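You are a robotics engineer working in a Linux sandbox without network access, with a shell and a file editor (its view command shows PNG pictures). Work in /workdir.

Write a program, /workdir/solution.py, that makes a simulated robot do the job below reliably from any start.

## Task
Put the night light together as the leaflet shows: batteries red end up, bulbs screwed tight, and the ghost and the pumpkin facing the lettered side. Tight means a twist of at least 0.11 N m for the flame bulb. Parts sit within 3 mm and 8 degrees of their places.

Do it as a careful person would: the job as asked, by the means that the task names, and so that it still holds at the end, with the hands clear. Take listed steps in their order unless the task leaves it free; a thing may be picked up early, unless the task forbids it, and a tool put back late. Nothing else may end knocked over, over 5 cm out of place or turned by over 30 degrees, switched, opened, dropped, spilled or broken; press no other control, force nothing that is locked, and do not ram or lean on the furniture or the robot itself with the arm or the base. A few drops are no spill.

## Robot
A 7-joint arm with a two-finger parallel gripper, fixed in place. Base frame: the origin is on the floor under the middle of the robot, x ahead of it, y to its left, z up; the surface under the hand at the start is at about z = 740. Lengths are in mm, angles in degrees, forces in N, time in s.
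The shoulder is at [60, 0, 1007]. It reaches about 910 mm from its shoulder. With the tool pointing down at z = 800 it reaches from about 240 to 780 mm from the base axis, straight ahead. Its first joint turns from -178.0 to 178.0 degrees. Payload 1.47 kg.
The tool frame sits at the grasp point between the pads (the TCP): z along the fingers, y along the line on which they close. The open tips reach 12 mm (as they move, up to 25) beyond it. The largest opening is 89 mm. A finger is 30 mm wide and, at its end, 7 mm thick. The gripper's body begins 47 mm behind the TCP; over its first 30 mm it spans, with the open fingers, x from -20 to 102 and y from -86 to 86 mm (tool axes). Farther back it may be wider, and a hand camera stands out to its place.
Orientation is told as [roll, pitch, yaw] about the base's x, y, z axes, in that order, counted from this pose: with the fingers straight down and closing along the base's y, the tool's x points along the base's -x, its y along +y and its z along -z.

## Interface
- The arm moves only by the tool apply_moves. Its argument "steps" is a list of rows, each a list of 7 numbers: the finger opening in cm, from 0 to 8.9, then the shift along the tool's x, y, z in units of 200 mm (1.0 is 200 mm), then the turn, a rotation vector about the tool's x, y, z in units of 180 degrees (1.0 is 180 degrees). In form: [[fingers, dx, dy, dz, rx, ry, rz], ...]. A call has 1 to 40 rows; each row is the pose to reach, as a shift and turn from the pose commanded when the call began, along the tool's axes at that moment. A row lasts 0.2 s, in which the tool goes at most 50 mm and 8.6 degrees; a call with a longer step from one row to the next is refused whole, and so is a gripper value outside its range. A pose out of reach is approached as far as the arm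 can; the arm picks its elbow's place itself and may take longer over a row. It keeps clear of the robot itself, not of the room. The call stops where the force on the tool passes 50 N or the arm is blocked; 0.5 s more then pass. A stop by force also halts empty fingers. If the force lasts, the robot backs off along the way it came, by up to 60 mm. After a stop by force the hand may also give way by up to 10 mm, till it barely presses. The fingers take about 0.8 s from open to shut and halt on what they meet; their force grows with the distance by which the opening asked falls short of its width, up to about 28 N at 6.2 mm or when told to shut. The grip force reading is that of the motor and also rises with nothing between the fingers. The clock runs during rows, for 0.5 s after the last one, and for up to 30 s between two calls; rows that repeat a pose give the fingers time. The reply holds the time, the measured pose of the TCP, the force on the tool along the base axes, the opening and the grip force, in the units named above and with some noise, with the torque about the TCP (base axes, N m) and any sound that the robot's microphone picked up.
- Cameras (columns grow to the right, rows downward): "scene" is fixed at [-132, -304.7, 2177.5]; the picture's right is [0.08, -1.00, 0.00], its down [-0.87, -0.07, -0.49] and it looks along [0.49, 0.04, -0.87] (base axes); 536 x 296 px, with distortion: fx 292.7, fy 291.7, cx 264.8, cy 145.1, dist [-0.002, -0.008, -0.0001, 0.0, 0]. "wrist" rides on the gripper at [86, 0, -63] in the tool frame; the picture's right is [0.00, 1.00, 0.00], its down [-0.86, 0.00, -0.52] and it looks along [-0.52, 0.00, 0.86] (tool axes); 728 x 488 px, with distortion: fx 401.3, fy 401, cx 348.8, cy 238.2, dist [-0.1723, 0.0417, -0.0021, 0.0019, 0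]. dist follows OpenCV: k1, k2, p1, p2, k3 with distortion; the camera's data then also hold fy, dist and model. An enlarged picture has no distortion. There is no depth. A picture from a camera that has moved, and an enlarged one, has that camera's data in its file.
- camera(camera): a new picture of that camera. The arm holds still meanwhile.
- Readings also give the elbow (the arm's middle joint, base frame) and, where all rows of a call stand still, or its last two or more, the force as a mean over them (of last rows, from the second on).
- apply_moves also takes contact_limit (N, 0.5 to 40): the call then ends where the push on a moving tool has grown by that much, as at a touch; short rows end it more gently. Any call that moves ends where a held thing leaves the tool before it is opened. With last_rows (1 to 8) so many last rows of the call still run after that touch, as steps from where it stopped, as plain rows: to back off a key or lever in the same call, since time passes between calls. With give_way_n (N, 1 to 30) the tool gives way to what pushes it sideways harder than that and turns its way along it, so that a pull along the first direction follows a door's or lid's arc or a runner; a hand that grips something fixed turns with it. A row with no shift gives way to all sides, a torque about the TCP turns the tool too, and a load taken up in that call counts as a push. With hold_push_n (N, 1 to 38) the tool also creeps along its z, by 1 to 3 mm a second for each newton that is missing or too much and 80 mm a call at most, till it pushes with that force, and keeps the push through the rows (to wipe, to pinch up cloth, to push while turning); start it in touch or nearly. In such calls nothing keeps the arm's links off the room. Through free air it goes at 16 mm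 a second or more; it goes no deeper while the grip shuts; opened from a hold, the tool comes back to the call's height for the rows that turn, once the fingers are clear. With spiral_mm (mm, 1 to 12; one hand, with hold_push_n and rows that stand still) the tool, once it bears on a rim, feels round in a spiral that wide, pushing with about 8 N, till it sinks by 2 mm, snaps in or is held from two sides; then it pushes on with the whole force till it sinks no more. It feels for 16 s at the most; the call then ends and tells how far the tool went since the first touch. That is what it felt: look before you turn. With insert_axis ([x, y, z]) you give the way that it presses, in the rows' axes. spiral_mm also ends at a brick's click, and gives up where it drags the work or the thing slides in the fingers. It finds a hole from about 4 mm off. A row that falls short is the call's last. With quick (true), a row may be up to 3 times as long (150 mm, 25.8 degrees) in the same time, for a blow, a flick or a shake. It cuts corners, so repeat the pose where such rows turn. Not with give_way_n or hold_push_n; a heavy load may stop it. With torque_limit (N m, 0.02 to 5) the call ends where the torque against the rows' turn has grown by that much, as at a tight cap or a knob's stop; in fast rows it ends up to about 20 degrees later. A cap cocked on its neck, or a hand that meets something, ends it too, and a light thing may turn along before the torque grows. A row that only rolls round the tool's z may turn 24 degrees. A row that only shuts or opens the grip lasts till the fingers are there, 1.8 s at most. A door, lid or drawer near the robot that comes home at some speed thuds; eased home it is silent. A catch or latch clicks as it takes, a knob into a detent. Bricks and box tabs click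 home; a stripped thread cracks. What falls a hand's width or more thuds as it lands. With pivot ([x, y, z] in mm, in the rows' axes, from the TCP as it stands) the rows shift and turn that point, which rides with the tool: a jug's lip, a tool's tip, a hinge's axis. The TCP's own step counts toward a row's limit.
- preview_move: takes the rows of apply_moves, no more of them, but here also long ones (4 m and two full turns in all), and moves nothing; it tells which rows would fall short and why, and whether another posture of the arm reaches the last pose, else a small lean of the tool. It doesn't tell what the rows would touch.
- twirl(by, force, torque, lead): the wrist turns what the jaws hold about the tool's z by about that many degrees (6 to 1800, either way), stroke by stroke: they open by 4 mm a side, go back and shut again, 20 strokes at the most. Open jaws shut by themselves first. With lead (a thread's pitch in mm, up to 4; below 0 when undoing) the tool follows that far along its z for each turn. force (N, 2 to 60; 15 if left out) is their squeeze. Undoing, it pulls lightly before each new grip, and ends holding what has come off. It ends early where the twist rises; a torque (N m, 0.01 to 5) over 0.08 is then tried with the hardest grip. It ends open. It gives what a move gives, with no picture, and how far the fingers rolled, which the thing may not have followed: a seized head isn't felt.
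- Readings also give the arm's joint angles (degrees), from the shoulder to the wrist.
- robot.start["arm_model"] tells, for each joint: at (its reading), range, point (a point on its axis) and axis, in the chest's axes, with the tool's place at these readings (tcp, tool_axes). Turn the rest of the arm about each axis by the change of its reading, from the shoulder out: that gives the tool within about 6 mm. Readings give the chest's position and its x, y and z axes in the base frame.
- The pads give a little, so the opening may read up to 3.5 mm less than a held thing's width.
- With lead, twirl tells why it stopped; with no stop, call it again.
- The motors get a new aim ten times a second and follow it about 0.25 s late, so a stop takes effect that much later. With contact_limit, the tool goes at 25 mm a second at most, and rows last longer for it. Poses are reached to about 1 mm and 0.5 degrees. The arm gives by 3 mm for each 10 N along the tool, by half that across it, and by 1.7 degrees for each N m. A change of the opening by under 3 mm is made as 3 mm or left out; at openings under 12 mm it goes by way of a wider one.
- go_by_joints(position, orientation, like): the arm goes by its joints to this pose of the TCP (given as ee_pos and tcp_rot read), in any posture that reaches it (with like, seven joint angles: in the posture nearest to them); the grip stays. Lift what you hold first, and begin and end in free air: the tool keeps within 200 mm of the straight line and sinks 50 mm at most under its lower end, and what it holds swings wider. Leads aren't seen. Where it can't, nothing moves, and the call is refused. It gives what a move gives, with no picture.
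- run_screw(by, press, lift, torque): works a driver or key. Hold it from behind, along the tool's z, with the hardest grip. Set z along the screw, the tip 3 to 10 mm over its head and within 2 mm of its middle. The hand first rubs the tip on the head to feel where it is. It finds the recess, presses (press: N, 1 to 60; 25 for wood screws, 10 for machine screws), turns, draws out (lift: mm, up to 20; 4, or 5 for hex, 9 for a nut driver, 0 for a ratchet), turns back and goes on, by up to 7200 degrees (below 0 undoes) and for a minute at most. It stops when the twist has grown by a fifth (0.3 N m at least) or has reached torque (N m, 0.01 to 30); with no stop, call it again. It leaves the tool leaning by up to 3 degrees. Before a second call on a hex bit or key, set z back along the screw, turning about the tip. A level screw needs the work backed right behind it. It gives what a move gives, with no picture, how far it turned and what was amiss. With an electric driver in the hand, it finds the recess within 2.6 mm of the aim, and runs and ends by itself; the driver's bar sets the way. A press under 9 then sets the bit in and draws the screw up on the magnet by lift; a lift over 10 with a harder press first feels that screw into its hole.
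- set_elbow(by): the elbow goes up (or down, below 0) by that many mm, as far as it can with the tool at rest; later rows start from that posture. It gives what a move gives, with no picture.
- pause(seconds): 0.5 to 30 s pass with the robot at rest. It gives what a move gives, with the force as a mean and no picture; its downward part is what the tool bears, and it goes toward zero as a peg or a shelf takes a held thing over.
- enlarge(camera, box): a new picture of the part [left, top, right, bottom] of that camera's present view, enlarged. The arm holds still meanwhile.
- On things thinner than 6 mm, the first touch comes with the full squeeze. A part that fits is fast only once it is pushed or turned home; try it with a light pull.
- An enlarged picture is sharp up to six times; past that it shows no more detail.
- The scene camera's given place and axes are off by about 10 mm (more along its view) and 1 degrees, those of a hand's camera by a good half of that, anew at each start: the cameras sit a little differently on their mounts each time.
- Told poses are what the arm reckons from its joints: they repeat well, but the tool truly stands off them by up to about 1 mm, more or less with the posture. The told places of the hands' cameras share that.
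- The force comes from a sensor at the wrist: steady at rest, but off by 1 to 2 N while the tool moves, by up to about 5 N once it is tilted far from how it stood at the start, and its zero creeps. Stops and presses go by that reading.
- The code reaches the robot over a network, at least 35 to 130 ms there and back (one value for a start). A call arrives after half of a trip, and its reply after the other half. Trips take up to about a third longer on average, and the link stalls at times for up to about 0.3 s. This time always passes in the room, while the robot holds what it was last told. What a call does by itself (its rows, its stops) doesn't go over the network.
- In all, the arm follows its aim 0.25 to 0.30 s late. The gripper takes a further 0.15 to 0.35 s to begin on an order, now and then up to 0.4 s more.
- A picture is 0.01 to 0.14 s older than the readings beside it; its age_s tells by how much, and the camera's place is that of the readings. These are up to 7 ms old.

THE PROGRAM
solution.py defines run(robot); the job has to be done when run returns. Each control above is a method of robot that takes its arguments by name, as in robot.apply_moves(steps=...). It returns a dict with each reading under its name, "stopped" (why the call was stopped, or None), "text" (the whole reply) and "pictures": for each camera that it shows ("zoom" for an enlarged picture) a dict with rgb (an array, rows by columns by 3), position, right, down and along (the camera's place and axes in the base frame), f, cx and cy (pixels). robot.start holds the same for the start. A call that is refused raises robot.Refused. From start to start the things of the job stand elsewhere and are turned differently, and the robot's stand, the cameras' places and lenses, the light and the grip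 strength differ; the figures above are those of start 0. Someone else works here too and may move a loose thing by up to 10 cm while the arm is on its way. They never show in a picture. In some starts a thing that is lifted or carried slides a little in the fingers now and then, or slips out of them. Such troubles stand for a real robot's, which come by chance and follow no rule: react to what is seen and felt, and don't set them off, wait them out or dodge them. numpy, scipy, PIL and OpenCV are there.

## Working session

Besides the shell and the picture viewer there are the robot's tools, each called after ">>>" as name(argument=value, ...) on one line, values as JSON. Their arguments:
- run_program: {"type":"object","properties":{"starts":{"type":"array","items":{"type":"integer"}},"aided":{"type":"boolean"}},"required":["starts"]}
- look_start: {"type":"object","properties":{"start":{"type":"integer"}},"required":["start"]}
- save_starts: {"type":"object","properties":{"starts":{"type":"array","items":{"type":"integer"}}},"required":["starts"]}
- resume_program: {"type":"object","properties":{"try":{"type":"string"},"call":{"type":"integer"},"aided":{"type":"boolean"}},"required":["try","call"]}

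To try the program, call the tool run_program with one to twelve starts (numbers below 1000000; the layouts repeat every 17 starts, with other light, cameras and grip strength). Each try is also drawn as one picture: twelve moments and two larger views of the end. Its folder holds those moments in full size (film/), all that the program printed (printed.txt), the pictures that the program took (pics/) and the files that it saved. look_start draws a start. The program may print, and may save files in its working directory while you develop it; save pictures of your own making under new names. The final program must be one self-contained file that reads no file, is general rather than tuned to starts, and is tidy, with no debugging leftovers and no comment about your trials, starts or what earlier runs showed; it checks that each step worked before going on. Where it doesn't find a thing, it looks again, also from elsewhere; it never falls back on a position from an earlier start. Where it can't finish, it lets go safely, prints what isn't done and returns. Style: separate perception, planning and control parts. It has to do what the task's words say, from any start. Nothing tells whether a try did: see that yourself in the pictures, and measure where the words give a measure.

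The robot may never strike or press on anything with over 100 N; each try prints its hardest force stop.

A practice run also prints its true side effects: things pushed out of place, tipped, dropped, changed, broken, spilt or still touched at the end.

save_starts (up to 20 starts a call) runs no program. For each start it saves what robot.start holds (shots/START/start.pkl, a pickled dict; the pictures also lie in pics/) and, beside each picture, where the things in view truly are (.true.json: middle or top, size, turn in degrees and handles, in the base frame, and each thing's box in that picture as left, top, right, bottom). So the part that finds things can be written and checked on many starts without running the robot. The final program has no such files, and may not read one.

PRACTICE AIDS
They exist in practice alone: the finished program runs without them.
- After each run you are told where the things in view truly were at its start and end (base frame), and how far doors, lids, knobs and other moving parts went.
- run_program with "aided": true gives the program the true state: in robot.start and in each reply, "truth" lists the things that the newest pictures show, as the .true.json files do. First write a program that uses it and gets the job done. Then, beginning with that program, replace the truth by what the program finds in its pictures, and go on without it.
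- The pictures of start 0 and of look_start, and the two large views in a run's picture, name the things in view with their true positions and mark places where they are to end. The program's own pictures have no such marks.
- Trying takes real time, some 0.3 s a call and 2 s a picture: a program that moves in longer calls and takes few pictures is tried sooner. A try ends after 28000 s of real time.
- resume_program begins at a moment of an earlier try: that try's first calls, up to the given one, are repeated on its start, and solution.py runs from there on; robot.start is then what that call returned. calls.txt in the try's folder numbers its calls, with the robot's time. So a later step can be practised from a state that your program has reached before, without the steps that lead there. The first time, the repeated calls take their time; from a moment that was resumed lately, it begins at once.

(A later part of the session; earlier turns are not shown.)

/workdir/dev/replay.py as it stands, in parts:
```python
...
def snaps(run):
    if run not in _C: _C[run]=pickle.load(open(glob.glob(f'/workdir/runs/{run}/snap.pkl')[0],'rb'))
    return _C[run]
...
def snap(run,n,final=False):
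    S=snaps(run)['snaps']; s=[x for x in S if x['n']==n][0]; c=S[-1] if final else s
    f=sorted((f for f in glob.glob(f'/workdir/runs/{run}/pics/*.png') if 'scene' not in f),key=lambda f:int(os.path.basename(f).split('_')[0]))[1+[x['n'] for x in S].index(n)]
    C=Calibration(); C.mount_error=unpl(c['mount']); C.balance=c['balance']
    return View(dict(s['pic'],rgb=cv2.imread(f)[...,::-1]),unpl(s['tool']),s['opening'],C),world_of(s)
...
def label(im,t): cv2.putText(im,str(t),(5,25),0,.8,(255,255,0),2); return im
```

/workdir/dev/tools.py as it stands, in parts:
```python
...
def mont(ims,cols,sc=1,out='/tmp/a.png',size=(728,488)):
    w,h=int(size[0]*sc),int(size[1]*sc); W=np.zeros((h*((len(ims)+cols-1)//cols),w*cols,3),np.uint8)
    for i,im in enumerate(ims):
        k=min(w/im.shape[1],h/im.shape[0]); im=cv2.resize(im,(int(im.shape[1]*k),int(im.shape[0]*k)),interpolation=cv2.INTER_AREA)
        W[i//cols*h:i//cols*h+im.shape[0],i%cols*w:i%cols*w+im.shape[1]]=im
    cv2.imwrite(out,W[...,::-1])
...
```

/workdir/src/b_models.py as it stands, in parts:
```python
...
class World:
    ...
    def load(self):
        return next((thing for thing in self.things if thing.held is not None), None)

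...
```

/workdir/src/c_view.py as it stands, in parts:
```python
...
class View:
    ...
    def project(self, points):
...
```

>>> run_program(starts=[31,215,229,268,239,211,228,218,246,222], aided=true)

```text
start 31: the program ran to its end; ended at 1797 s after 780 calls; force stops 0; side effects: none; picture: runs/024_start31/film.png
truly, at the start (base frame, mm): candle stand middle [624.0, 278.0, 809.0], turned 118.0 degrees; drip collar middle [410.0, 381.0, 755.0], turned 177.0 degrees; battery middle [391.0, 253.0, 771.0], turned 46.0 degrees; drip collar middle [332.0, 421.0, 755.0], turned -43.0 degrees; battery middle [145.0, 502.0, 765.0], turned -20.0 degrees; drip collar middle [166.0, 418.0, 755.0], turned 104.0 degrees; battery middle [502.0, 531.0, 747.0], turned 135.0 degrees; ghost shade middle [881.0, 118.0, 776.0], turned -139.0 degrees; pumpkin shade middle [514.0, 127.0, 774.0], turned 26.0 degrees; candy corn shade middle [713.0, 58.0, 777.0], turned -180.0 degrees; flame bulb middle [633.0, 95.0, 761.0], turned 79.0 degrees; flame bulb middle [753.0, -117.0, 761.0], turned 11.0 degrees; flame bulb middle [663.0, 3.0, 761.0], turned -55.0 degrees; lamp board middle [542.0, 229.0, 751.0], turned -43.0 degrees
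truly, at the end (base frame, mm): candle stand middle [624.0, 278.0, 809.0], turned 118.0 degrees; drip collar middle [660.0, 208.0, 795.0], turned 174.0 degrees; drip collar middle [624.0, 279.0, 820.0], turned -80.0 degrees; drip collar middle [586.0, 350.0, 795.0], turned 57.0 degrees; ghost shade middle [660.0, 207.0, 890.0], turned 118.0 degrees; pumpkin shade middle [623.0, 279.0, 913.0], turned 117.0 degrees; candy corn shade middle [586.0, 349.0, 891.0], turned -144.0 degrees; flame bulb middle [661.0, 208.0, 866.0], turned -81.0 degrees; flame bulb middle [624.0, 278.0, 891.0], turned 124.0 degrees; flame bulb middle [587.0, 349.0, 866.0], turned 60.0 degrees; lamp board middle [542.0, 229.0, 751.0], turned -43.0 degrees
truly, parts that move: brown carton left bottom flap turns from 90 (shut) to 0 (open) degrees: 0 at the start, 0 to 0 on the way, 0 at the end; brown carton back bottom flap turns from 90 (shut) to 0 (open) degrees: 0 at the start, 0 to 0 on the way, 0 at the end; brown carton front bottom flap turns from 90 (shut) to 0 (open) degrees: 0 at the start, 0 to 0 on the way, 0 at the end; brown carton back wall turns from 90 (shut) to 0 (open) degrees: 178 at the start, 178 to 178 on the way, 178 at the end
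collar, left tube: the collar slipped out of the fingers
battery, left tube: the battery slipped out of the fingers
battery, right tube: the battery doesn't go on
battery, right tube: the battery wasn't where it had been seen
bulb, left tube: the bulb slipped out of the fingers
ghost, left tube: the ghost slipped out of the fingers
corn, right tube: the corn slipped out of the fingers
pumpkin, middle tube: the pumpkin slipped out of the fingers
The night light is put together.

start 215: the program ran to its end; ended at 2528 s after 1101 calls; force stops 0; side effects: none; picture: runs/024_start215/film.png
truly, at the start (base frame, mm): candle stand middle [448.0, 352.0, 809.0], turned -53.0 degrees; drip collar middle [380.0, 250.0, 755.0], turned -124.0 degrees; battery middle [544.0, 433.0, 747.0], turned 137.0 degrees; drip collar middle [168.0, 441.0, 755.0], turned 38.0 degrees; battery middle [106.0, 460.0, 771.0], turned 100.0 degrees; drip collar middle [304.0, 634.0, 754.0], turned -120.0 degrees; battery middle [142.0, 610.0, 765.0], turned 138.0 degrees; ghost shade middle [785.0, 54.0, 776.0], turned 53.0 degrees; pumpkin shade middle [496.0, 100.0, 774.0], turned 75.0 degrees; candy corn shade middle [641.0, 1.0, 777.0], turned -134.0 degrees; flame bulb middle [473.0, 194.0, 761.0], turned -6.0 degrees; flame bulb middle [810.0, 169.0, 755.0], turned 16.0 degrees; flame bulb middle [725.0, -95.0, 755.0], turned 180.0 degrees; lamp board middle [431.0, 275.0, 751.0], turned -45.0 degrees; night light leaflet middle [613.0, 546.0, 873.0], turned -53.0 degrees
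truly, at the end (base frame, mm): candle stand middle [449.0, 352.0, 809.0], turned -53.0 degrees; drip collar middle [402.0, 416.0, 795.0], turned -97.0 degrees; drip collar middle [448.0, 352.0, 820.0], turned -51.0 degrees; drip collar middle [497.0, 288.0, 795.0], turned 36.0 degrees; ghost shade middle [401.0, 417.0, 890.0], turned -54.0 degrees; pumpkin shade middle [448.0, 352.0, 913.0], turned -51.0 degrees; candy corn shade middle [496.0, 289.0, 891.0], turned 5.0 degrees; flame bulb middle [401.0, 416.0, 866.0], turned 119.0 degrees; flame bulb middle [449.0, 352.0, 891.0], turned -42.0 degrees; flame bulb middle [496.0, 288.0, 866.0], turned -135.0 degrees; lamp board middle [431.0, 275.0, 751.0], turned -45.0 degrees; night light leaflet middle [613.0, 546.0, 873.0], turned -53.0 degrees
collar, left tube: the collar slipped out of the fingers
collar, right tube: the collar slipped out of the fingers
battery, left tube: the battery slipped out of the fingers
battery, middle tube: the battery slipped out of the fingers
battery, middle tube: the battery slipped out of the fingers
bulb, left tube: the bulb slipped out of the fingers
bulb, middle tube: the bulb slipped out of the fingers
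bulb, middle tube: the bulb doesn't go on
ghost, left tube: the ghost slipped out of the fingers
corn, right tube: the corn slipped out of the fingers
pumpkin, middle tube: the pumpkin slipped out of the fingers
pumpkin, middle tube: the pumpkin wasn't where it had been seen
pumpkin, middle tube: the pumpkin wasn't where it had been seen
pumpkin, middle tube: the pumpkin wasn't where it had been seen
pumpkin, middle tube: the pumpkin wasn't where it had been seen
pumpkin, middle tube: the pumpkin doesn't go on
pumpkin, middle tube: the pumpkin wasn't where it had been seen
pumpkin, middle tube: the fingers missed the pumpkin
pumpkin, middle tube: the pumpkin is turned by 8 degrees
The night light is put together.

start 229: the program ran to its end; ended at 2515 s after 1076 calls; force stops 0; side effects: none; picture: runs/024_start229/film.png
truly, at the start (base frame, mm): candle stand middle [327.0, -98.0, 809.0], turned -67.0 degrees; drip collar middle [439.0, 99.0, 755.0], turned -137.0 degrees; battery middle [534.0, -90.0, 771.0], turned -89.0 degrees; drip collar middle [587.0, 168.0, 755.0], turned -63.0 degrees; battery middle [456.0, 299.0, 771.0], turned -142.0 degrees; drip collar middle [395.0, 293.0, 755.0], turned 60.0 degrees; battery middle [510.0, 280.0, 771.0], turned -16.0 degrees; pumpkin shade middle [488.0, -178.0, 774.0], turned 85.0 degrees; flame bulb middle [353.0, -324.0, 761.0], turned -107.0 degrees; flame bulb middle [629.0, -350.0, 755.0], turned -81.0 degrees; flame bulb middle [351.0, -403.0, 761.0], turned -117.0 degrees; lamp board middle [439.0, -107.0, 751.0], turned -91.0 degrees; night light leaflet middle [762.0, -64.0, 873.0], turned -94.0 degrees
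truly, at the end (base frame, mm): candle stand middle [328.0, -98.0, 809.0], turned -68.0 degrees; drip collar middle [299.0, -23.0, 795.0], turned 109.0 degrees; drip collar middle [328.0, -97.0, 820.0], turned 155.0 degrees; drip collar middle [358.0, -172.0, 795.0], turned 24.0 degrees; ghost shade middle [299.0, -24.0, 890.0], turned -65.0 degrees; pumpkin shade middle [572.0, -158.0, 769.0], turned 115.0 degrees; candy corn shade middle [357.0, -173.0, 891.0], turned 110.0 degrees; flame bulb middle [328.0, -98.0, 891.0], turned 20.0 degrees; flame bulb middle [299.0, -24.0, 866.0], turned 53.0 degrees; flame bulb middle [357.0, -172.0, 866.0], turned -133.0 degrees; lamp board middle [439.0, -107.0, 751.0], turned -91.0 degrees
collar, left tube: the collar slipped out of the fingers
collar, left tube: the collar can't go on its tube in this grasp
battery, left tube: the battery slipped out of the fingers
bulb, left tube: the bulb slipped out of the fingers
ghost, left tube: the ghost slipped out of the fingers
ghost, left tube: the ghost slipped out of the fingers
ghost, left tube: the ghost can't go on its tube in this grasp
corn, right tube: the corn slipped out of the fingers
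pumpkin, middle tube: the pumpkin slipped out of the fingers
pumpkin, middle tube: the pumpkin wasn't where it had been seen
pumpkin, middle tube: the pumpkin wasn't where it had been seen
pumpkin, middle tube: the pumpkin wasn't where it had been seen
pumpkin, middle tube: the pumpkin wasn't where it had been seen
pumpkin, middle tube: the pumpkin wasn't where it had been seen
pumpkin, middle tube: the pumpkin wasn't where it had been seen
pumpkin, middle tube: the pumpkin wasn't where it had been seen
pumpkin, middle tube: the pumpkin wasn't where it had been seen
pumpkin, middle tube: the pumpkin wasn't where it had been seen
Not done: pumpkin on the middle tube

start 268: the program ran to its end; ended at 1461 s after 579 calls; force stops 0; side effects: none; picture: runs/024_start268/film.png
truly, at the start (base frame, mm): candle stand middle [505.0, 320.0, 809.0], turned 152.0 degrees; drip collar middle [341.0, 303.0, 755.0], turned -19.0 degrees; battery middle [329.0, 425.0, 771.0], turned 31.0 degrees; drip collar middle [157.0, 445.0, 755.0], turned 41.0 degrees; battery middle [219.0, 589.0, 771.0], turned 55.0 degrees; drip collar middle [186.0, 366.0, 755.0], turned 28.0 degrees; battery middle [356.0, 512.0, 771.0], turned 81.0 degrees; ghost shade middle [789.0, 163.0, 773.0], turned -103.0 degrees; pumpkin shade middle [588.0, 59.0, 774.0], turned 16.0 degrees; candy corn shade middle [833.0, 82.0, 777.0], turned 74.0 degrees; flame bulb middle [528.0, 1.0, 761.0], turned -119.0 degrees; flame bulb middle [744.0, -2.0, 761.0], turned 1.0 degrees; flame bulb middle [725.0, -88.0, 761.0], turned -49.0 degrees; lamp board middle [463.0, 232.0, 751.0], turned -45.0 degrees; night light leaflet middle [670.0, 504.0, 873.0], turned -40.0 degrees
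truly, at the end (base frame, mm): candle stand middle [506.0, 320.0, 809.0], turned 152.0 degrees; drip collar middle [506.0, 320.0, 820.0], turned -42.0 degrees; drip collar middle [577.0, 283.0, 795.0], turned -91.0 degrees; drip collar middle [435.0, 358.0, 795.0], turned -1.0 degrees; ghost shade middle [577.0, 283.0, 890.0], turned 155.0 degrees; pumpkin shade middle [506.0, 320.0, 913.0], turned 150.0 degrees; candy corn shade middle [435.0, 358.0, 891.0], turned -71.0 degrees; flame bulb middle [577.0, 282.0, 866.0], turned -60.0 degrees; flame bulb middle [506.0, 320.0, 891.0], turned 127.0 degrees; flame bulb middle [435.0, 357.0, 866.0], turned 143.0 degrees; lamp board middle [463.0, 232.0, 751.0], turned -45.0 degrees; night light leaflet middle [670.0, 504.0, 873.0], turned -40.0 degrees
truly, parts that move: brown carton left bottom flap turns from 90 (shut) to 0 (open) degrees: 0 at the start, 0 to 0 on the way, 0 at the end; brown carton back bottom flap turns from 90 (shut) to 0 (open) degrees: 0 at the start, 0 to 0 on the way, 0 at the end; brown carton back wall turns from 90 (shut) to 0 (open) degrees: 178 at the start, 178 to 178 on the way, 178 at the end; brown carton front bottom flap turns from 90 (shut) to 0 (open) degrees: 0 at the start, 0 to 0 on the way, 0 at the end
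collar, left tube: the collar slipped out of the fingers
battery, left tube: the battery slipped out of the fingers
bulb, left tube: the bulb slipped out of the fingers
ghost, left tube: the ghost slipped out of the fingers
corn, right tube: the corn slipped out of the fingers
pumpkin, middle tube: the pumpkin slipped out of the fingers
pumpkin, middle tube: the pumpkin wasn't where it had been seen
The night light is put together.

start 239: the program ran to its end; ended at 3112 s after 1266 calls; force stops 0; side effects: none; picture: runs/024_start239/film.png
truly, at the start (base frame, mm): candle stand middle [564.0, 317.0, 809.0], turned -28.0 degrees; drip collar middle [412.0, 265.0, 755.0], turned -167.0 degrees; battery middle [295.0, 292.0, 771.0], turned 1.0 degrees; drip collar middle [373.0, 589.0, 755.0], turned -29.0 degrees; ghost shade middle [911.0, -88.0, 770.0], turned -112.0 degrees; pumpkin shade middle [535.0, 101.0, 774.0], turned 64.0 degrees; candy corn shade middle [611.0, -28.0, 777.0], turned -135.0 degrees; flame bulb middle [689.0, 98.0, 761.0], turned -5.0 degrees; flame bulb middle [679.0, -44.0, 761.0], turned 66.0 degrees; flame bulb middle [820.0, 134.0, 761.0], turned -79.0 degrees; lamp board middle [515.0, 236.0, 751.0], turned -46.0 degrees; night light leaflet middle [709.0, 478.0, 873.0], turned -45.0 degrees
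truly, at the end (base frame, mm): candle stand middle [564.0, 319.0, 809.0], turned -28.0 degrees; drip collar middle [635.0, 282.0, 795.0], turned 168.0 degrees; drip collar middle [565.0, 319.0, 820.0], turned -59.0 degrees; drip collar middle [494.0, 357.0, 795.0], turned -170.0 degrees; ghost shade middle [494.0, 357.0, 890.0], turned -31.0 degrees; pumpkin shade middle [589.0, 115.0, 771.0], turned -14.0 degrees; candy corn shade middle [635.0, 280.0, 891.0], turned -98.0 degrees; flame bulb middle [564.0, 319.0, 891.0], turned -63.0 degrees; flame bulb middle [494.0, 357.0, 866.0], turned 164.0 degrees; flame bulb middle [635.0, 281.0, 866.0], turned -128.0 degrees; lamp board middle [515.0, 236.0, 751.0], turned -46.0 degrees; night light leaflet middle [709.0, 478.0, 873.0], turned -45.0 degrees
truly, parts that move: brown carton left bottom flap turns from 90 (shut) to 0 (open) degrees: 0 at the start, 0 to 0 on the way, 0 at the end
collar, left tube: the collar slipped out of the fingers
battery, left tube: the battery slipped out of the fingers
bulb, left tube: the bulb slipped out of the fingers
bulb, right tube: the fingers missed the bulb
bulb, right tube: the bulb wasn't where it had been seen
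bulb, right tube: the bulb slipped out of the fingers
ghost, left tube: the ghost wasn't where it had been seen
ghost, left tube: the ghost slipped out of the fingers
corn, right tube: the corn slipped out of the fingers
pumpkin, middle tube: the pumpkin slipped out of the fingers
pumpkin, middle tube: the pumpkin wasn't where it had been seen
pumpkin, middle tube: the pumpkin wasn't where it had been seen
pumpkin, middle tube: the pumpkin wasn't where it had been seen
pumpkin, middle tube: no good grasp was found
pumpkin, middle tube: no good grasp was found
pumpkin, middle tube: no good grasp was found
pumpkin, middle tube: no good grasp was found
pumpkin, middle tube: no good grasp was found
pumpkin, middle tube: no good grasp was found
Not done: pumpkin on the middle tube

start 211: the program ran to its end; ended at 2288 s after 1078 calls; force stops 0; side effects: none; picture: runs/024_start211/film.png
truly, at the start (base frame, mm): candle stand middle [558.0, -195.0, 809.0], turned -101.0 degrees; drip collar middle [388.0, -75.0, 755.0], turned 84.0 degrees; battery middle [362.0, -17.0, 771.0], turned 125.0 degrees; drip collar middle [396.0, 87.0, 755.0], turned 47.0 degrees; battery middle [591.0, 131.0, 771.0], turned -173.0 degrees; drip collar middle [592.0, 27.0, 755.0], turned -32.0 degrees; battery middle [491.0, 232.0, 765.0], turned -171.0 degrees; ghost shade middle [416.0, -697.0, 770.0], turned -100.0 degrees; pumpkin shade middle [439.0, -341.0, 774.0], turned 135.0 degrees; candy corn shade middle [393.0, -619.0, 777.0], turned -105.0 degrees; flame bulb middle [362.0, -315.0, 761.0], turned -4.0 degrees; flame bulb middle [611.0, -555.0, 755.0], turned 168.0 degrees; lamp board middle [449.0, -210.0, 751.0], turned -90.0 degrees
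truly, at the end (base frame, mm): candle stand middle [558.0, -195.0, 809.0], turned -101.0 degrees; drip collar middle [543.0, -272.0, 795.0], turned -137.0 degrees; drip collar middle [573.0, -117.0, 795.0], turned 12.0 degrees; battery middle [558.0, -195.0, 854.0], turned 77.0 degrees; drip collar middle [558.0, -195.0, 820.0], turned -61.0 degrees; ghost shade middle [574.0, -117.0, 890.0], turned -102.0 degrees; pumpkin shade middle [439.0, -341.0, 774.0], turned 135.0 degrees; candy corn shade middle [543.0, -273.0, 891.0], turned -76.0 degrees; flame bulb middle [543.0, -273.0, 866.0], turned -124.0 degrees; flame bulb middle [844.0, -639.0, 753.0], turned -79.0 degrees; flame bulb middle [574.0, -116.0, 866.0], turned 78.0 degrees; lamp board middle [449.0, -210.0, 751.0], turned -90.0 degrees; night light leaflet middle [770.0, -259.0, 873.0], turned -97.0 degrees
collar, left tube: the fingers missed the collar
collar, left tube: the collar slipped out of the fingers
battery, left tube: the battery slipped out of the fingers
bulb, left tube: the bulb slipped out of the fingers
bulb, middle tube: the bulb is out of the hand's reach
bulb, middle tube: the bulb is out of the hand's reach
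bulb, middle tube: the bulb is out of the hand's reach
bulb, middle tube: the bulb is out of the hand's reach
bulb, middle tube: the bulb is out of the hand's reach
bulb, middle tube: the bulb is out of the hand's reach
bulb, middle tube: the bulb is out of the hand's reach
bulb, middle tube: the bulb is out of the hand's reach
bulb, middle tube: the bulb is out of the hand's reach
bulb, middle tube: the bulb is out of the hand's reach
ghost, left tube: the ghost slipped out of the fingers
corn, right tube: the corn slipped out of the fingers
Not done: bulb on the middle tube, pumpkin on the middle tube

start 228: the program ran to its end; ended at 6025 s after 2516 calls; force stops 0; side effects: none; picture: runs/024_start228/film.png
truly, at the start (base frame, mm): candle stand middle [558.0, -195.0, 809.0], turned -101.0 degrees; drip collar middle [388.0, -75.0, 755.0], turned 84.0 degrees; battery middle [362.0, -17.0, 771.0], turned 125.0 degrees; drip collar middle [396.0, 87.0, 755.0], turned 47.0 degrees; battery middle [591.0, 131.0, 771.0], turned -173.0 degrees; drip collar middle [592.0, 27.0, 755.0], turned -33.0 degrees; battery middle [491.0, 232.0, 765.0], turned -171.0 degrees; ghost shade middle [415.0, -697.0, 770.0], turned -100.0 degrees; pumpkin shade middle [439.0, -341.0, 774.0], turned 135.0 degrees; candy corn shade middle [393.0, -619.0, 777.0], turned -105.0 degrees; flame bulb middle [362.0, -315.0, 761.0], turned -4.0 degrees; flame bulb middle [611.0, -555.0, 755.0], turned 168.0 degrees; flame bulb middle [357.0, -452.0, 761.0], turned 133.0 degrees; lamp board middle [449.0, -210.0, 751.0], turned -90.0 degrees
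truly, at the end (base frame, mm): candle stand middle [558.0, -195.0, 809.0], turned -101.0 degrees; drip collar middle [558.0, -196.0, 820.0], turned 79.0 degrees; drip collar middle [543.0, -274.0, 795.0], turned 48.0 degrees; drip collar middle [573.0, -117.0, 795.0], turned -74.0 degrees; ghost shade middle [340.0, -448.0, 767.0], turned -60.0 degrees; pumpkin shade middle [376.0, -312.0, 771.0], turned -26.0 degrees; candy corn shade middle [543.0, -274.0, 891.0], turned -121.0 degrees; flame bulb middle [542.0, -274.0, 866.0], turned -113.0 degrees; flame bulb middle [558.0, -195.0, 891.0], turned 76.0 degrees; flame bulb middle [573.0, -117.0, 866.0], turned 76.0 degrees; lamp board middle [449.0, -210.0, 751.0], turned -90.0 degrees; night light leaflet middle [770.0, -260.0, 873.0], turned -97.0 degrees
collar, left tube: the collar slipped out of the fingers
battery, left tube: the battery slipped out of the fingers
battery, middle tube: the battery doesn't go on
bulb, left tube: the bulb slipped out of the fingers
ghost, left tube: the ghost slipped out of the fingers
ghost, left tube: the ghost can't go on its tube in this grasp
ghost, left tube: the ghost can't go on its tube in this grasp
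ghost, left tube: the ghost slipped out of the fingers
ghost, left tube: no good grasp was found
ghost, left tube: no good grasp was found
ghost, left tube: no good grasp was found
ghost, left tube: no good grasp was found
ghost, left tube: the ghost slipped out of the fingers
ghost, left tube: no good grasp was found
corn, right tube: the corn slipped out of the fingers
pumpkin, middle tube: the pumpkin slipped out of the fingers
pumpkin, middle tube: the pumpkin wasn't where it had been seen
pumpkin, middle tube: the pumpkin wasn't where it had been seen
pumpkin, middle tube: the fingers missed the pumpkin
pumpkin, middle tube: the fingers missed the pumpkin
pumpkin, middle tube: the pumpkin wasn't where it had been seen
pumpkin, middle tube: the pumpkin wasn't where it had been seen
pumpkin, middle tube: the pumpkin wasn't where it had been seen
pumpkin, middle tube: no good grasp was found
pumpkin, middle tube: no good grasp was found
Not done: ghost on the left tube, pumpkin on the middle tube

start 218: the program ran to its end; ended at 2172 s after 1057 calls; force stops 0; side effects: none; picture: runs/024_start218/film.png
truly, at the start (base frame, mm): candle stand middle [624.0, 278.0, 809.0], turned 118.0 degrees; drip collar middle [410.0, 381.0, 755.0], turned 177.0 degrees; battery middle [391.0, 253.0, 771.0], turned 46.0 degrees; drip collar middle [332.0, 421.0, 755.0], turned -43.0 degrees; drip collar middle [166.0, 418.0, 755.0], turned 104.0 degrees; ghost shade middle [881.0, 118.0, 776.0], turned -139.0 degrees; pumpkin shade middle [514.0, 127.0, 774.0], turned 26.0 degrees; candy corn shade middle [713.0, 58.0, 777.0], turned -180.0 degrees; flame bulb middle [633.0, 95.0, 761.0], turned 79.0 degrees; flame bulb middle [753.0, -117.0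, 761.0], turned 11.0 degrees; flame bulb middle [663.0, 3.0, 761.0], turned -55.0 degrees
truly, at the end (base frame, mm): candle stand middle [624.0, 278.0, 809.0], turned 118.0 degrees; drip collar middle [661.0, 208.0, 795.0], turned 153.0 degrees; drip collar middle [330.0, 354.0, 755.0], turned -58.0 degrees; battery middle [119.0, 470.0, 747.0], turned -20.0 degrees; drip collar middle [489.0, 319.0, 755.0], turned 39.0 degrees; battery middle [502.0, 531.0, 747.0], turned 135.0 degrees; ghost shade middle [885.0, 230.0, 761.0], turned -101.0 degrees; pumpkin shade middle [514.0, 127.0, 774.0], turned 26.0 degrees; candy corn shade middle [713.0, 58.0, 777.0], turned -180.0 degrees; flame bulb middle [662.0, 207.0, 866.0], turned -80.0 degrees; flame bulb middle [753.0, -115.0, 762.0], turned 99.0 degrees; flame bulb middle [663.0, -6.0, 759.0], turned 11.0 degrees; lamp board middle [542.0, 229.0, 751.0], turned -43.0 degrees
collar, left tube: the collar slipped out of the fingers
collar, right tube: the stand isn't found
collar, right tube: the stand isn't found
collar, right tube: the stand isn't found
collar, right tube: the stand isn't found
collar, right tube: the stand isn't found
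collar, right tube: the stand isn't found
collar, right tube: the stand isn't found
collar, right tube: the stand isn't found
collar, right tube: the stand isn't found
collar, right tube: the stand isn't found
collar, middle tube: the stand isn't found
collar, middle tube: the stand isn't found
collar, middle tube: the stand isn't found
collar, middle tube: the stand isn't found
collar, middle tube: the stand isn't found
collar, middle tube: the stand isn't found
collar, middle tube: the stand isn't found
collar, middle tube: the stand isn't found
collar, middle tube: the stand isn't found
collar, middle tube: the stand isn't found
battery, left tube: the battery slipped out of the fingers
bulb, left tube: the bulb slipped out of the fingers
ghost, left tube: the ghost slipped out of the fingers
ghost, left tube: the ghost is out of the hand's reach
ghost, left tube: the ghost is out of the hand's reach
ghost, left tube: the ghost is out of the hand's reach
ghost, left tube: the ghost is out of the hand's reach
ghost, left tube: the ghost is out of the hand's reach
ghost, left tube: the ghost is out of the hand's reach
ghost, left tube: the ghost is out of the hand's reach
ghost, left tube: the ghost is out of the hand's reach
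ghost, left tube: the ghost is out of the hand's reach
Not done: collar on the right tube, collar on the middle tube, battery on the right tube, battery on the middle tube, bulb on the right tube, bulb on the middle tube, ghost on the left tube, corn on the right tube, pumpkin on the middle tube

start 246: the program crashed; ended at 1223 s after 457 calls; force stops 0; side effects: none; picture: runs/024_start246/film.png
truly, at the start (base frame, mm): candle stand middle [327.0, -98.0, 809.0], turned -67.0 degrees; drip collar middle [439.0, 99.0, 755.0], turned -137.0 degrees; drip collar middle [587.0, 168.0, 755.0], turned -63.0 degrees; ghost shade middle [626.0, -510.0, 770.0], turned 7.0 degrees; pumpkin shade middle [488.0, -178.0, 774.0], turned 85.0 degrees; candy corn shade middle [383.0, -509.0, 777.0], turned 154.0 degrees; flame bulb middle [352.0, -325.0, 761.0], turned -107.0 degrees; flame bulb middle [629.0, -350.0, 755.0], turned -81.0 degrees; flame bulb middle [350.0, -403.0, 761.0], turned -117.0 degrees; lamp board middle [439.0, -107.0, 751.0], turned -91.0 degrees
truly, at the end (base frame, mm): candle stand middle [327.0, -98.0, 809.0], turned -68.0 degrees; ghost shade middle [680.0, -303.0, 761.0], turned -152.0 degrees; pumpkin shade middle [488.0, -178.0, 774.0], turned 85.0 degrees; candy corn shade middle [383.0, -509.0, 777.0], turned 154.0 degrees; flame bulb middle [297.0, -24.0, 866.0], turned 48.0 degrees; flame bulb middle [357.0, -172.0, 866.0], turned 39.0 degrees; flame bulb middle [327.0, -98.0, 891.0], turned -90.0 degrees; night light leaflet middle [762.0, -65.0, 873.0], turned -94.0 degrees; lamp board middle [439.0, -107.0, 751.0], turned -91.0 degrees
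truly, parts that move: brown carton left bottom flap turns from 90 (shut) to 0 (open) degrees: 0 at the start, 0 to 0 on the way, 0 at the end
collar, left tube: the collar slipped out of the fingers
collar, left tube: the collar can't go on its tube in this grasp
battery, left tube: the battery slipped out of the fingers
bulb, left tube: the bulb slipped out of the fingers
ghost, left tube: the ghost slipped out of the fingers
Giving up: 9.0 is not a number from 0 to 8.9
Traceback (most recent call last):
  File "solution.py", line 2463, in run
    try: _run(_Robot(robot))
         ~~~~^^^^^^^^^^^^^^^
  File "solution.py", line 2384, in run
    assembler.withdraw()
    ~~~~~~~~~~~~~~~~~~^^
  File "solution.py", line 2370, in withdraw
    self.mover.travel(self.planner.aloft(self.hand.pose)[0])
    ~~~~~~~~~~~~~~~~~^^^^^^^^^^^^^^^^^^^^^^^^^^^^^^^^^^^^^^^
  File "solution.py", line 1893, in travel
    if not self._fly(goal):
           ~~~~~~~~~^^^^^^
  File "solution.py", line 1884, in _fly
    return not self.go(*way) and np.abs(hand.joints - joints).max() < 35
               ~~~~~~~^^^^^^
  File "solution.py", line 1861, in go
    stopped = self.hand.move(*waypoints, **options)
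  File "solution.py", line 1797, in move
    stopped = self.send(poses[:count], **options)
  File "solution.py", line 1778, in send
    self.reply = self.robot.apply_moves(steps=np.array(rows).tolist(), **options)
                 ~~~~~~~~~~~~~~~~~~~~~~^^^^^^^^^^^^^^^^^^^^^^^^^^^^^^^^^^^^^^^^^^
  File "solution.py", line 2405, in g
    try: r=f(**kw)
           ~^^^^^^
Refused: 9.0 is not a number from 0 to 8.9

start 222: the program ran to its end; ended at 1474 s after 617 calls; force stops 0; side effects: none; picture: runs/024_start222/film.png
truly, at the start (base frame, mm): candle stand middle [564.0, 317.0, 809.0], turned -28.0 degrees; drip collar middle [412.0, 265.0, 755.0], turned -167.0 degrees; battery middle [295.0, 292.0, 771.0], turned 1.0 degrees; drip collar middle [373.0, 589.0, 755.0], turned -29.0 degrees; battery middle [280.0, 423.0, 771.0], turned 50.0 degrees; drip collar middle [222.0, 527.0, 755.0], turned -107.0 degrees; battery middle [158.0, 455.0, 771.0], turned -116.0 degrees; ghost shade middle [911.0, -88.0, 770.0], turned -112.0 degrees; pumpkin shade middle [535.0, 101.0, 774.0], turned 64.0 degrees; candy corn shade middle [611.0, -28.0, 777.0], turned -135.0 degrees; flame bulb middle [689.0, 98.0, 761.0], turned -5.0 degrees; flame bulb middle [679.0, -44.0, 761.0], turned 66.0 degrees; flame bulb middle [820.0, 134.0, 761.0], turned -79.0 degrees; lamp board middle [515.0, 236.0, 751.0], turned -46.0 degrees
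truly, at the end (base frame, mm): candle stand middle [564.0, 317.0, 809.0], turned -28.0 degrees; drip collar middle [635.0, 279.0, 795.0], turned 168.0 degrees; drip collar middle [563.0, 317.0, 820.0], turned -62.0 degrees; drip collar middle [492.0, 354.0, 795.0], turned -130.0 degrees; ghost shade middle [492.0, 354.0, 890.0], turned -28.0 degrees; pumpkin shade middle [563.0, 317.0, 913.0], turned -30.0 degrees; candy corn shade middle [635.0, 279.0, 891.0], turned -99.0 degrees; flame bulb middle [634.0, 279.0, 866.0], turned -82.0 degrees; flame bulb middle [493.0, 354.0, 866.0], turned 151.0 degrees; flame bulb middle [564.0, 317.0, 891.0], turned -67.0 degrees; lamp board middle [515.0, 236.0, 751.0], turned -46.0 degrees; night light leaflet middle [709.0, 478.0, 873.0], turned -45.0 degrees
truly, parts that move: brown carton back bottom flap turns from 90 (shut) to 0 (open) degrees: 0 at the start, 0 to 0 on the way, 0 at the end; brown carton back wall turns from 90 (shut) to 0 (open) degrees: 178 at the start, 178 to 178 on the way, 178 at the end
collar, left tube: the collar slipped out of the fingers
collar, right tube: the fingers missed the collar
collar, right tube: the collar wasn't where it had been seen
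battery, left tube: the battery slipped out of the fingers
bulb, left tube: the bulb slipped out of the fingers
ghost, left tube: the ghost slipped out of the fingers
corn, right tube: the corn slipped out of the fingers
pumpkin, middle tube: the pumpkin slipped out of the fingers
The night light is put together.
```

```bash
cd /workdir; for s in 229 239; do echo == $s; sed -n '/DROP pumpkin/,$p' runs/024_start$s/dev.log | grep -v "STEP\|find_stand\|candle\|on_tube\|untwist" | cut -c1-170 | head -42; done
```

```text
== 229
 699  1740s DROP pumpkin 99
 701  1742s   stop apply_moves  [-0.5, -0.7, -1.1] [('heard', 'thud')]
 702  1746s PRINT pumpkin, middle tube: the pumpkin slipped out of the fingers
 713  1774s  parts 2 [('pumpkin', [55.0, 126.0], 86)] missing []
 717  1786s  relocate pumpkin False 0.39 [0. 0. 0.] err [-8.5 -4.4  4.7] tilt 86/140 yaw 115
 722  1797s  parts 2 [('pumpkin', [50.0, 132.0], 0)] missing []
 722  1797s PRINT pumpkin, middle tube: the pumpkin wasn't where it had been seen
 725  1806s  relocate pumpkin True 0.33 [0.3 8.3 0.8] err [-2.   1.5  4.9] tilt 16/140 yaw -115
 725  1806s  face pumpkin False 174 err [-2.   1.5  4.9] tilt 16/140 yaw 59
 729  1820s  relocate pumpkin True 0.33 [ -2.5 -11.2  -2.4] err [-3.3 -5.   3.4] tilt 7/140 yaw 59
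 729  1820s  face pumpkin False -124 err [-3.3 -5.   3.4] tilt 7/140 yaw -65
 733  1832s  relocate pumpkin False 0.36 [0. 0. 0.] err [-3.3 -5.   3.4] tilt 7/140 yaw -65
 740  1842s  parts 2 [] missing ['pumpkin']
 753  1859s  parts 4 [] missing ['pumpkin']
 766  1879s  parts 5 [] missing ['pumpkin']
 781  1908s  parts 6 [] missing ['pumpkin']
 781  1908s PRINT pumpkin, middle tube: the pumpkin wasn't where it had been seen
 799  1948s  parts 4 [('pumpkin', [49.0, 129.0], 9)] missing []
 805  1962s  relocate pumpkin False 0.32 [0. 0. 0.] err [-5.3  1.5 10.3] tilt 9/140 yaw -115
 809  1970s  parts 2 [('pumpkin', [50.0, 132.0], 0)] missing []
 809  1970s PRINT pumpkin, middle tube: the pumpkin wasn't where it had been seen
 812  1979s  relocate pumpkin True 0.42 [-0.4  7.8  0.2] err [-2.3  1.6  4.4] tilt 15/140 yaw -115
 812  1979s  face pumpkin False 174 err [-2.3  1.6  4.4] tilt 15/140 yaw 59
 816  1993s  relocate pumpkin True 0.33 [ -2.7 -11.5  -2.1] err [-3.5 -5.1  3.1] tilt 6/140 yaw 59
 816  1993s  face pumpkin False -120 err [-3.5 -5.1  3.1] tilt 6/140 yaw -61
 820  2005s  relocate pumpkin False 0.35 [0. 0. 0.] err [-3.5 -5.1  3.1] tilt 6/140 yaw -61
 824  2010s  parts 2 [] missing ['pumpkin']
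 838  2031s  parts 4 [] missing ['pumpkin']
 851  2052s  parts 5 [] missing ['pumpkin']
 866  2079s  parts 6 [] missing ['pumpkin']
 866  2079s PRINT pumpkin, middle tube: the pumpkin wasn't where it had been seen
 884  2119s  parts 4 [('pumpkin', [49.0, 129.0], 9)] missing []
 890  2134s  relocate pumpkin False 0.34 [0. 0. 0.] err [-5.4  1.5 10. ] tilt 9/140 yaw -115
 894  2143s  parts 2 [('pumpkin', [50.0, 132.0], 0)] missing []
 894  2143s PRINT pumpkin, middle tube: the pumpkin wasn't where it had been seen
 897  2151s  relocate pumpkin True 0.32 [0.  7.9 0.4] err [-2.1  1.6  4.6] tilt 15/140 yaw -115
 897  2151s  face pumpkin False 174 err [-2.1  1.6  4.6] tilt 15/140 yaw 59
 901  2165s  relocate pumpkin True 0.34 [ -2.5 -12.   -2.6] err [-3.4 -5.2  2.9] tilt 6/140 yaw 59
 901  2165s  face pumpkin False -119 err [-3.4 -5.2  2.9] tilt 6/140 yaw -60
 905  2176s  relocate pumpkin False 0.35 [0. 0. 0.] err [-3.4 -5.2  2.9] tilt 6/140 yaw -60
 912  2186s  parts 2 [] missing ['pumpkin']
 923  2204s  parts 4 [] missing ['pumpkin']
== 239
 611  1564s DROP pumpkin 132
 613  1566s   stop apply_moves  [-0.1, -0.1, 0.1] [('heard', 'thud')]
 614  1569s PRINT pumpkin, middle tube: the pumpkin slipped out of the fingers
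 624  1588s  parts 2 [('pumpkin', [62.0, -25.0], 143)] missing []
 628  1599s  relocate pumpkin True 0.45 [13.5 -1.6 -1.1] err [-3.3 -7.   0.4] tilt 145/140 yaw 95
 628  1599s  face pumpkin False -84 err [-3.3 -7.   0.4] tilt 145/140 yaw 11
 632  1609s  relocate pumpkin True 0.48 [-14.    2.7  -0.6] err [ 2.5 -6.6  1.8] tilt 138/140 yaw 87
 632  1609s  face pumpkin False 20 err [ 2.5 -6.6  1.8] tilt 138/140 yaw 107
 635  1618s  relocate pumpkin False 0.32 [0. 0. 0.] err [ 2.5 -6.6  1.8] tilt 138/140 yaw 107
 642  1629s  parts 2 [('pumpkin', [55.0, -28.0], 90)] missing []
 642  1629s PRINT pumpkin, middle tube: the pumpkin wasn't where it had been seen
 645  1636s  relocate pumpkin True 0.41 [ 0.4  0.1 -0.7] err [-6.8 -4.4  4.2] tilt 89/140 yaw -97
 645  1636s  face pumpkin False 90 err [-6.8 -4.4  4.2] tilt 89/140 yaw -6
 649  1646s  relocate pumpkin True 0.44 [-2.1  4.5 -4.9] err [-7.9 -3.6  3.6] tilt 80/140 yaw 6
 649  1646s  face pumpkin False -7 err [-7.9 -3.6  3.6] tilt 80/140 yaw -1
 654  1664s  relocate pumpkin True 0.64 [ 2.2 -6.9  1.3] err [-6.4 -4.1  5.1] tilt 80/140 yaw -14
 654  1664s  face pumpkin False 1 err [-6.4 -4.1  5.1] tilt 80/140 yaw -13
 657  1670s  relocate pumpkin True 0.58 [-0.3  1.1  0.5] err [-6.7 -4.   5.1] tilt 81/140 yaw -11
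 657  1670s  face pumpkin False 0 err [-6.7 -4.   5.1] tilt 81/140 yaw -11
 657  1670s GRASP pumpkin 1 ('pumpkin', 'PARK', 'cost 2.5 skew 0 lean 1 pitch 80', array([533.3, 178. , 774.1]))
 661  1684s  relocate pumpkin False 0.38 [0. 0. 0.] err [-6.7 -4.   5.1] tilt 81/140 yaw -11
 665  1690s  parts 2 [] missing ['pumpkin']
 679  1712s  parts 4 [] missing ['pumpkin']
 689  1728s  parts 5 [] missing ['pumpkin']
 711  1763s  parts 6 [] missing ['pumpkin']
 711  1763s PRINT pumpkin, middle tube: the pumpkin wasn't where it had been seen
 729  1802s  parts 4 [('pumpkin', [62.0, -18.0], 89)] missing []
 733  1815s  relocate pumpkin True 0.54 [ 5.3 21.4 -0.5] err [ 2.9 -7.5  2.7] tilt 91/140 yaw -157
 733  1815s  face pumpkin False -80 err [ 2.9 -7.5  2.7] tilt 91/140 yaw 123
 737  1824s  relocate pumpkin True 0.48 [ -5.2 -10.7   1.5] err [ 5.  -4.6  5. ] tilt 89/140 yaw 156
 737  1824s  face pumpkin False -0 err [ 5.  -4.6  5. ] tilt 89/140 yaw 156
 740  1830s  relocate pumpkin True 0.39 [-0.9 -2.9 -2.7] err [ 4.6 -4.6  4.1] tilt 86/140 yaw 162
 740  1830s  face pumpkin False -0 err [ 4.6 -4.6  4.1] tilt 86/140 yaw 162
 743  1836s  relocate pumpkin False 0.36 [0. 0. 0.] err [ 4.6 -4.6  4.1] tilt 86/140 yaw 162
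 747  1842s  parts 2 [('pumpkin', [57.0, -20.0], 140)] missing []
 747  1842s PRINT pumpkin, middle tube: the pumpkin wasn't where it had been seen
 750  1850s  relocate pumpkin True 0.6 [ 0.1  0.2 -0.4] err [0.3 0.1 0.2] tilt 139/140 yaw -11
 750  1850s  face pumpkin True 10 err [0.3 0.1 0.2] tilt 139/140 yaw -1
 750  1850s GRASP pumpkin 1 ('pumpkin', 'PARK', 'cost 3.1 skew 0 lean 9 pitch 130', array([540.3, 182.1, 769.2]))
 754  1863s  relocate pumpkin True 0.78 [-0.1 -1.1 -0.3] err [-0.4 -0.4  0.4] tilt 137/140 yaw -1
 758  1871s  grip 53.6 19.5 [-0.1  0.4  0.2] [ 48.   28.1 -27.7 113.5  10.3  46.7 114.2]
 762  1882s  in_hand True 0.39 [ 1.1  0.5 -2.8] 1.6
```

```bash
cd /workdir; for s in 31 215 229 268 239 211 228 218 246 222; do echo == $s; grep -A25 "DROP" runs/024_start$s/dev.log | awk '/DROP/{printf "%s %s -> ", $4,$5; w=1} w&&/relocate/{print $5,$6,$0~/tilt/?substr($0,index($0,"err")):""; w=0}' | tr -s ' '; done
```

```text
== 31
collar 77 -> True 0.89 err [-1.2 0.7 0.4] tilt 0/0
battery 120 -> True 0.8 err [-0.8 1. -0.1] tilt 0/0
bulb 88 -> True 0.94 err [-0.7 0.1 0.4] tilt 90/90
ghost 87 -> True 1.0 err [-0. -0.6 1.3] tilt 0/0 yaw 140
corn 108 -> True 0.98 err [-0.5 0.5 1.1] tilt 0/0
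pumpkin 94 -> True 0.82 err [-0.3 1.1 0.6] tilt 0/0 yaw -31
== 215
collar 139 -> True 0.83 err [ 0.5 -0.7 0. ] tilt 0/0
battery 53 -> True 0.71 err [ 0.3 -1. -0.1] tilt 0/0
bulb 60 -> True 1.0 err [-0.8 -1.5 1.1] tilt 90/90
ghost 97 -> True 1.0 err [ 0.5 -3.4 1.8] tilt 0/0 yaw -52
corn 110 -> True 0.98 err [ 0.8 -2. 1. ] tilt 0/0
pumpkin 87 -> False 0.35 err [-3.9 -1.7 5.3] tilt 0/140 yaw 61
== 229
collar 142 -> True 0.92 err [-1.8 0.4 0.5] tilt 0/0
battery 116 -> True 0.76 err [-1.6 0.4 -0.1] tilt 0/0
bulb 126 -> True 0.84 err [-1. 1.6 1.3] tilt 90/90
ghost 108 -> True 0.88 err [-1.5 2.6 2.7] tilt 90/93 yaw -81
corn 78 -> True 0.79 err [-0.3 -0.3 1.1] tilt 105/103
pumpkin 99 -> False 0.39 err [-8.5 -4.4 4.7] tilt 86/140 yaw 115
== 268
collar 103 -> True 0.92 err [-0. -0.4 0.5] tilt 0/0
battery 96 -> True 0.68 err [ 0.5 0.6 -2.2] tilt 6/0
bulb 131 -> True 0.91 err [ 1. -0.1 0.2] tilt 109/110
ghost 142 -> True 1.0 err [ 2.5 -0.8 1.3] tilt 94/93 yaw -98
corn 50 -> True 0.92 err [1.5 0.5 0.4] tilt 1/0
pumpkin 138 -> False 0.36 err [-1.4 -0.7 4.9] tilt 0/140 yaw -162
== 239
collar 150 -> True 0.78 err [-0.9 -0.5 -0.4] tilt 1/0
battery 122 -> True 0.86 err [-0.4 -0.4 -0.1] tilt 0/0
bulb 158 -> True 0.91 err [-0.6 -1.6 0.8] tilt 109/110
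ghost 141 -> True 0.98 err [-0.4 -1.4 0.7] tilt 0/0 yaw -56
corn 58 -> True 0.98 err [-0.1 -0.5 0.4] tilt 0/0
pumpkin 132 -> True 0.45 err [-3.3 -7. 0.4] tilt 145/140 yaw 95
== 211
collar 106 -> True 0.8 err [-1.5 0.2 -0.2] tilt 0/0
battery 104 -> True 0.73 err [-1.4 -0.6 -0. ] tilt 0/0
bulb 107 -> True 1.0 err [-2.2 0.5 0.4] tilt 89/90
ghost 111 -> True 0.96 err [-0.5 -1.1 1.6] tilt 82/81 yaw 106
corn 73 -> True 0.97 err [ 0. -0. 1.] tilt 0/0
== 228
collar 157 -> True 0.84 err [ 1.5 -0.8 -0.2] tilt 0/0
battery 76 -> True 0.69 err [ 2.3 -0.4 -0.1] tilt 0/0
bulb 126 -> True 1.0 err [ 1.1 -1.7 1.9] tilt 91/90
ghost 136 -> True 0.96 err [ 0.4 -2.4 4.6] tilt 93/92 yaw 89
corn 88 -> True 0.94 err [-0.5 -1.1 2.2] tilt 1/0
pumpkin 68 -> False 0.35 err [-1.8 3.6 4.9] tilt 0/140 yaw -29
== 218
collar 117 -> True 0.83 err [-0.4 -0.6 0.6] tilt 0/0
battery 101 -> True 0.81 err [ 0. -1.1 0. ] tilt 1/0
bulb 136 -> True 0.94 err [-0.5 -1.8 0.1] tilt 90/90
ghost 120 -> True 1.0 err [-0.5 -2.7 1.7] tilt 94/93 yaw -79
== 246
collar 77 -> True 0.83 err [ 0.8 -1.8 -0.3] tilt 0/0
battery 68 -> True 0.78 err [ 1.1 -1.6 -0. ] tilt 0/0
bulb 124 -> True 1.0 err [ 0.1 -1.7 1. ] tilt 90/90
ghost 114 -> True 1.0 err [-1.5 -2.5 2. ] tilt 93/92 yaw -88
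== 222
collar 85 -> True 0.88 err [-1.3 1.3 1.3] tilt 0/0
battery 98 -> True 0.95 err [-1.6 0.7 -0.1] tilt 0/0
bulb 121 -> True 0.87 err [-1.2 0.6 1. ] tilt 109/110
ghost 113 -> True 1.0 err [-1.9 -0.8 1.2] tilt 0/0 yaw 127
corn 70 -> True 0.96 err [-1.7 1. 1.1] tilt 0/0
pumpkin 110 -> True 0.8 err [-1.2 0.6 0.7] tilt 0/0 yaw -38
```

```bash
cd /workdir; cat > /tmp/t.py <<'E'
exec(open('/workdir/dev/replay.py').read())
ims=[]
for run,ns in (('024_start229',(711,713,717,725,729,733)),('024_start239',(628,632,635,645,750,754,762))):
    have=[s['n'] for s in snaps(run)['snaps']]
    for n in ns:
        if n not in have: continue
        v,W=snap(run,n); c={'024_start229':[572,-158,769],'024_start239':[540,182,769]}[run]
        if n==762: c=W.load.middle
        u=v.project(np.array(c,float)); r=int(45*v.f[0]/np.linalg.norm(v.eye-c))
        ims.append(label(cv2.resize(cv2.getRectSubPix(v.rgb,(2*r,2*r),tuple(map(float,u))),(380,380),interpolation=cv2.INTER_CUBIC),n))
mont(ims,4,1,size=(380,380))
E
python3 /tmp/t.py; sed -n '/^class Shape/,$p' src/a_geom.py
```

```text
class Shape:
    """A solid of revolution about z.

    The profile runs counter-clockwise through (radius, height, paint, rim): the paint
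    is that of the band up to the next corner; a rim shows as a line from any side.
    """

    CELL, MARGIN = 0.25, 6.0

    def __init__(self, *profile):
        self.corners = np.array([row[:2] for row in profile], float)
        self.paints = [row[2] for row in profile]
        self.rims = [len(row) > 3 for row in profile]
        self.bands = np.roll(self.corners, -1, axis=0) - self.corners
        self.normals = unit(self.bands[:, ::-1] * [1, -1])
        self.radius = self.corners[:, 0].max()
        self.low, self.height = self.corners[:, 1].min(), self.corners[:, 1].max()
        self.middle = np.array([0, 0, (self.low + self.height) / 2])
        self.reach = np.hypot(self.corners[:, 0], self.corners[:, 1] - self.middle[2]).max()
        self.cloud = self.surface(4.0)[0]

    def rest_height(self, tilt):
        """The height of the middle over a surface on which the shape lies at this tilt."""
        down = [np.sin(np.radians(tilt)), -np.cos(np.radians(tilt))]
        return ((self.corners - [0, self.middle[2]]) @ down).max()

    def side_radius(self, heights):
        rising = [i for i, band in enumerate(self.bands) if band[1] > 0 and self.paints[i]]
        side = self.corners[rising[0]:rising[-1] + 2]
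        return np.interp(heights, side[:, 1], side[:, 0])

    @cached_property
    def _field(self):
        r = np.arange(0, self.radius + self.MARGIN, self.CELL)
        h = np.arange(self.low - self.MARGIN, self.height + self.MARGIN, self.CELL)
        grid = np.stack(np.meshgrid(r, h, indexing="ij"), -1)
        nearest = np.full(grid.shape[:2], np.inf)
        inside = np.zeros(grid.shape[:2], bool)
        for corner, band in zip(self.corners, self.bands):
            if corner[0] == 0 and band[0] == 0:
                continue
            d = grid - corner
            t = np.clip(d @ band / (band @ band), 0, 1)
            nearest = np.minimum(nearest, np.linalg.norm(d - t[..., None] * band, axis=-1))
            if band[1]:
                t = (d[..., 1] + 1e-6) / band[1]
                inside ^= (t >= 0) & (t < 1) & (d[..., 0] < t * band[0])
        return np.where(inside, -nearest, nearest)

    def distance(self, points):
        """Signed distance of points (in the shape's frame) from the surface."""
        at = np.stack([np.hypot(points[..., 0], points[..., 1]),
                       points[..., 2] - self.low + self.MARGIN]) / self.CELL
        top = np.reshape(self._field.shape, (2,) + (1,) * (at.ndim - 1)) - 1
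        kept = np.clip(at, 0, top)
        near = map_coordinates(self._field, kept, order=1, mode="nearest")
        beyond = np.linalg.norm(at - kept, axis=0) * self.CELL
        return np.where(beyond > 0, np.hypot(near + 0.7 * beyond, 0.7 * beyond), near)

    def surface(self, spacing):
        """Points spread over the surface, with their normals and paints."""
        points, normals, paints = [], [], []
        for corner, band, normal, paint in zip(self.corners, self.bands, self.normals,
                                               self.paints):
            count = max(1, round(np.linalg.norm(band) / spacing))
            for t in (np.arange(count) + 0.5) / count if paint else ():
                r, h = corner + t * band
                n = max(3, round(2 * np.pi * r / spacing))
                ring = _ring((np.arange(n) + t) * 2 * np.pi / n)
                points.append(r * ring + h * UP)
                normals.append(normal[0] * ring + normal[1] * UP)
                paints += [paint] * n
        return np.vstack(points), np.vstack(normals), np.array(paints)

    def outline(self, eye, spacing):
        """Points and tangents of the rims and contours for an eye in the shape's frame."""
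        points, tangents = [], []
        for i, ((r, h), band, normal) in enumerate(zip(self.corners, self.bands, self.normals)):
            if r > 0 and (self.paints[i] or self.paints[i - 1]):
                n = max(8, round(2 * np.pi * r / spacing))
                ring = _ring(np.arange(n) * 2 * np.pi / n)
                sight = np.stack([ring @ eye - r, np.full(n, eye[2] - h)], 1)
                keep = self.rims[i] | ((sight @ normal > 0) != (sight @ self.normals[i - 1] > 0))
                points.append(r * ring[keep] + h * UP)
                tangents.append(np.cross(UP, ring[keep]))
            if not self.paints[i] or normal[0] < 0.05:
                continue
            cosine = (r - normal[1] * (eye[2] - h) / normal[0]) / max(np.hypot(*eye[:2]), 1e-6)
            if abs(cosine) < 1:
                n = max(1, round(np.linalg.norm(band) / spacing))
                along = (r, h) + ((np.arange(n) + 0.5) / n)[:, None] * band
                sides = np.arctan2(eye[1], eye[0]) + np.arccos(cosine) * np.array([-1, 1])
                for out in _ring(sides):
                    points.append(along[:, :1] * out + along[:, 1:] * UP)
                    tangents.append(np.tile(unit(band[0] * out + band[1] * UP), (n, 1)))
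        return np.vstack(points), np.vstack(tangents)
```

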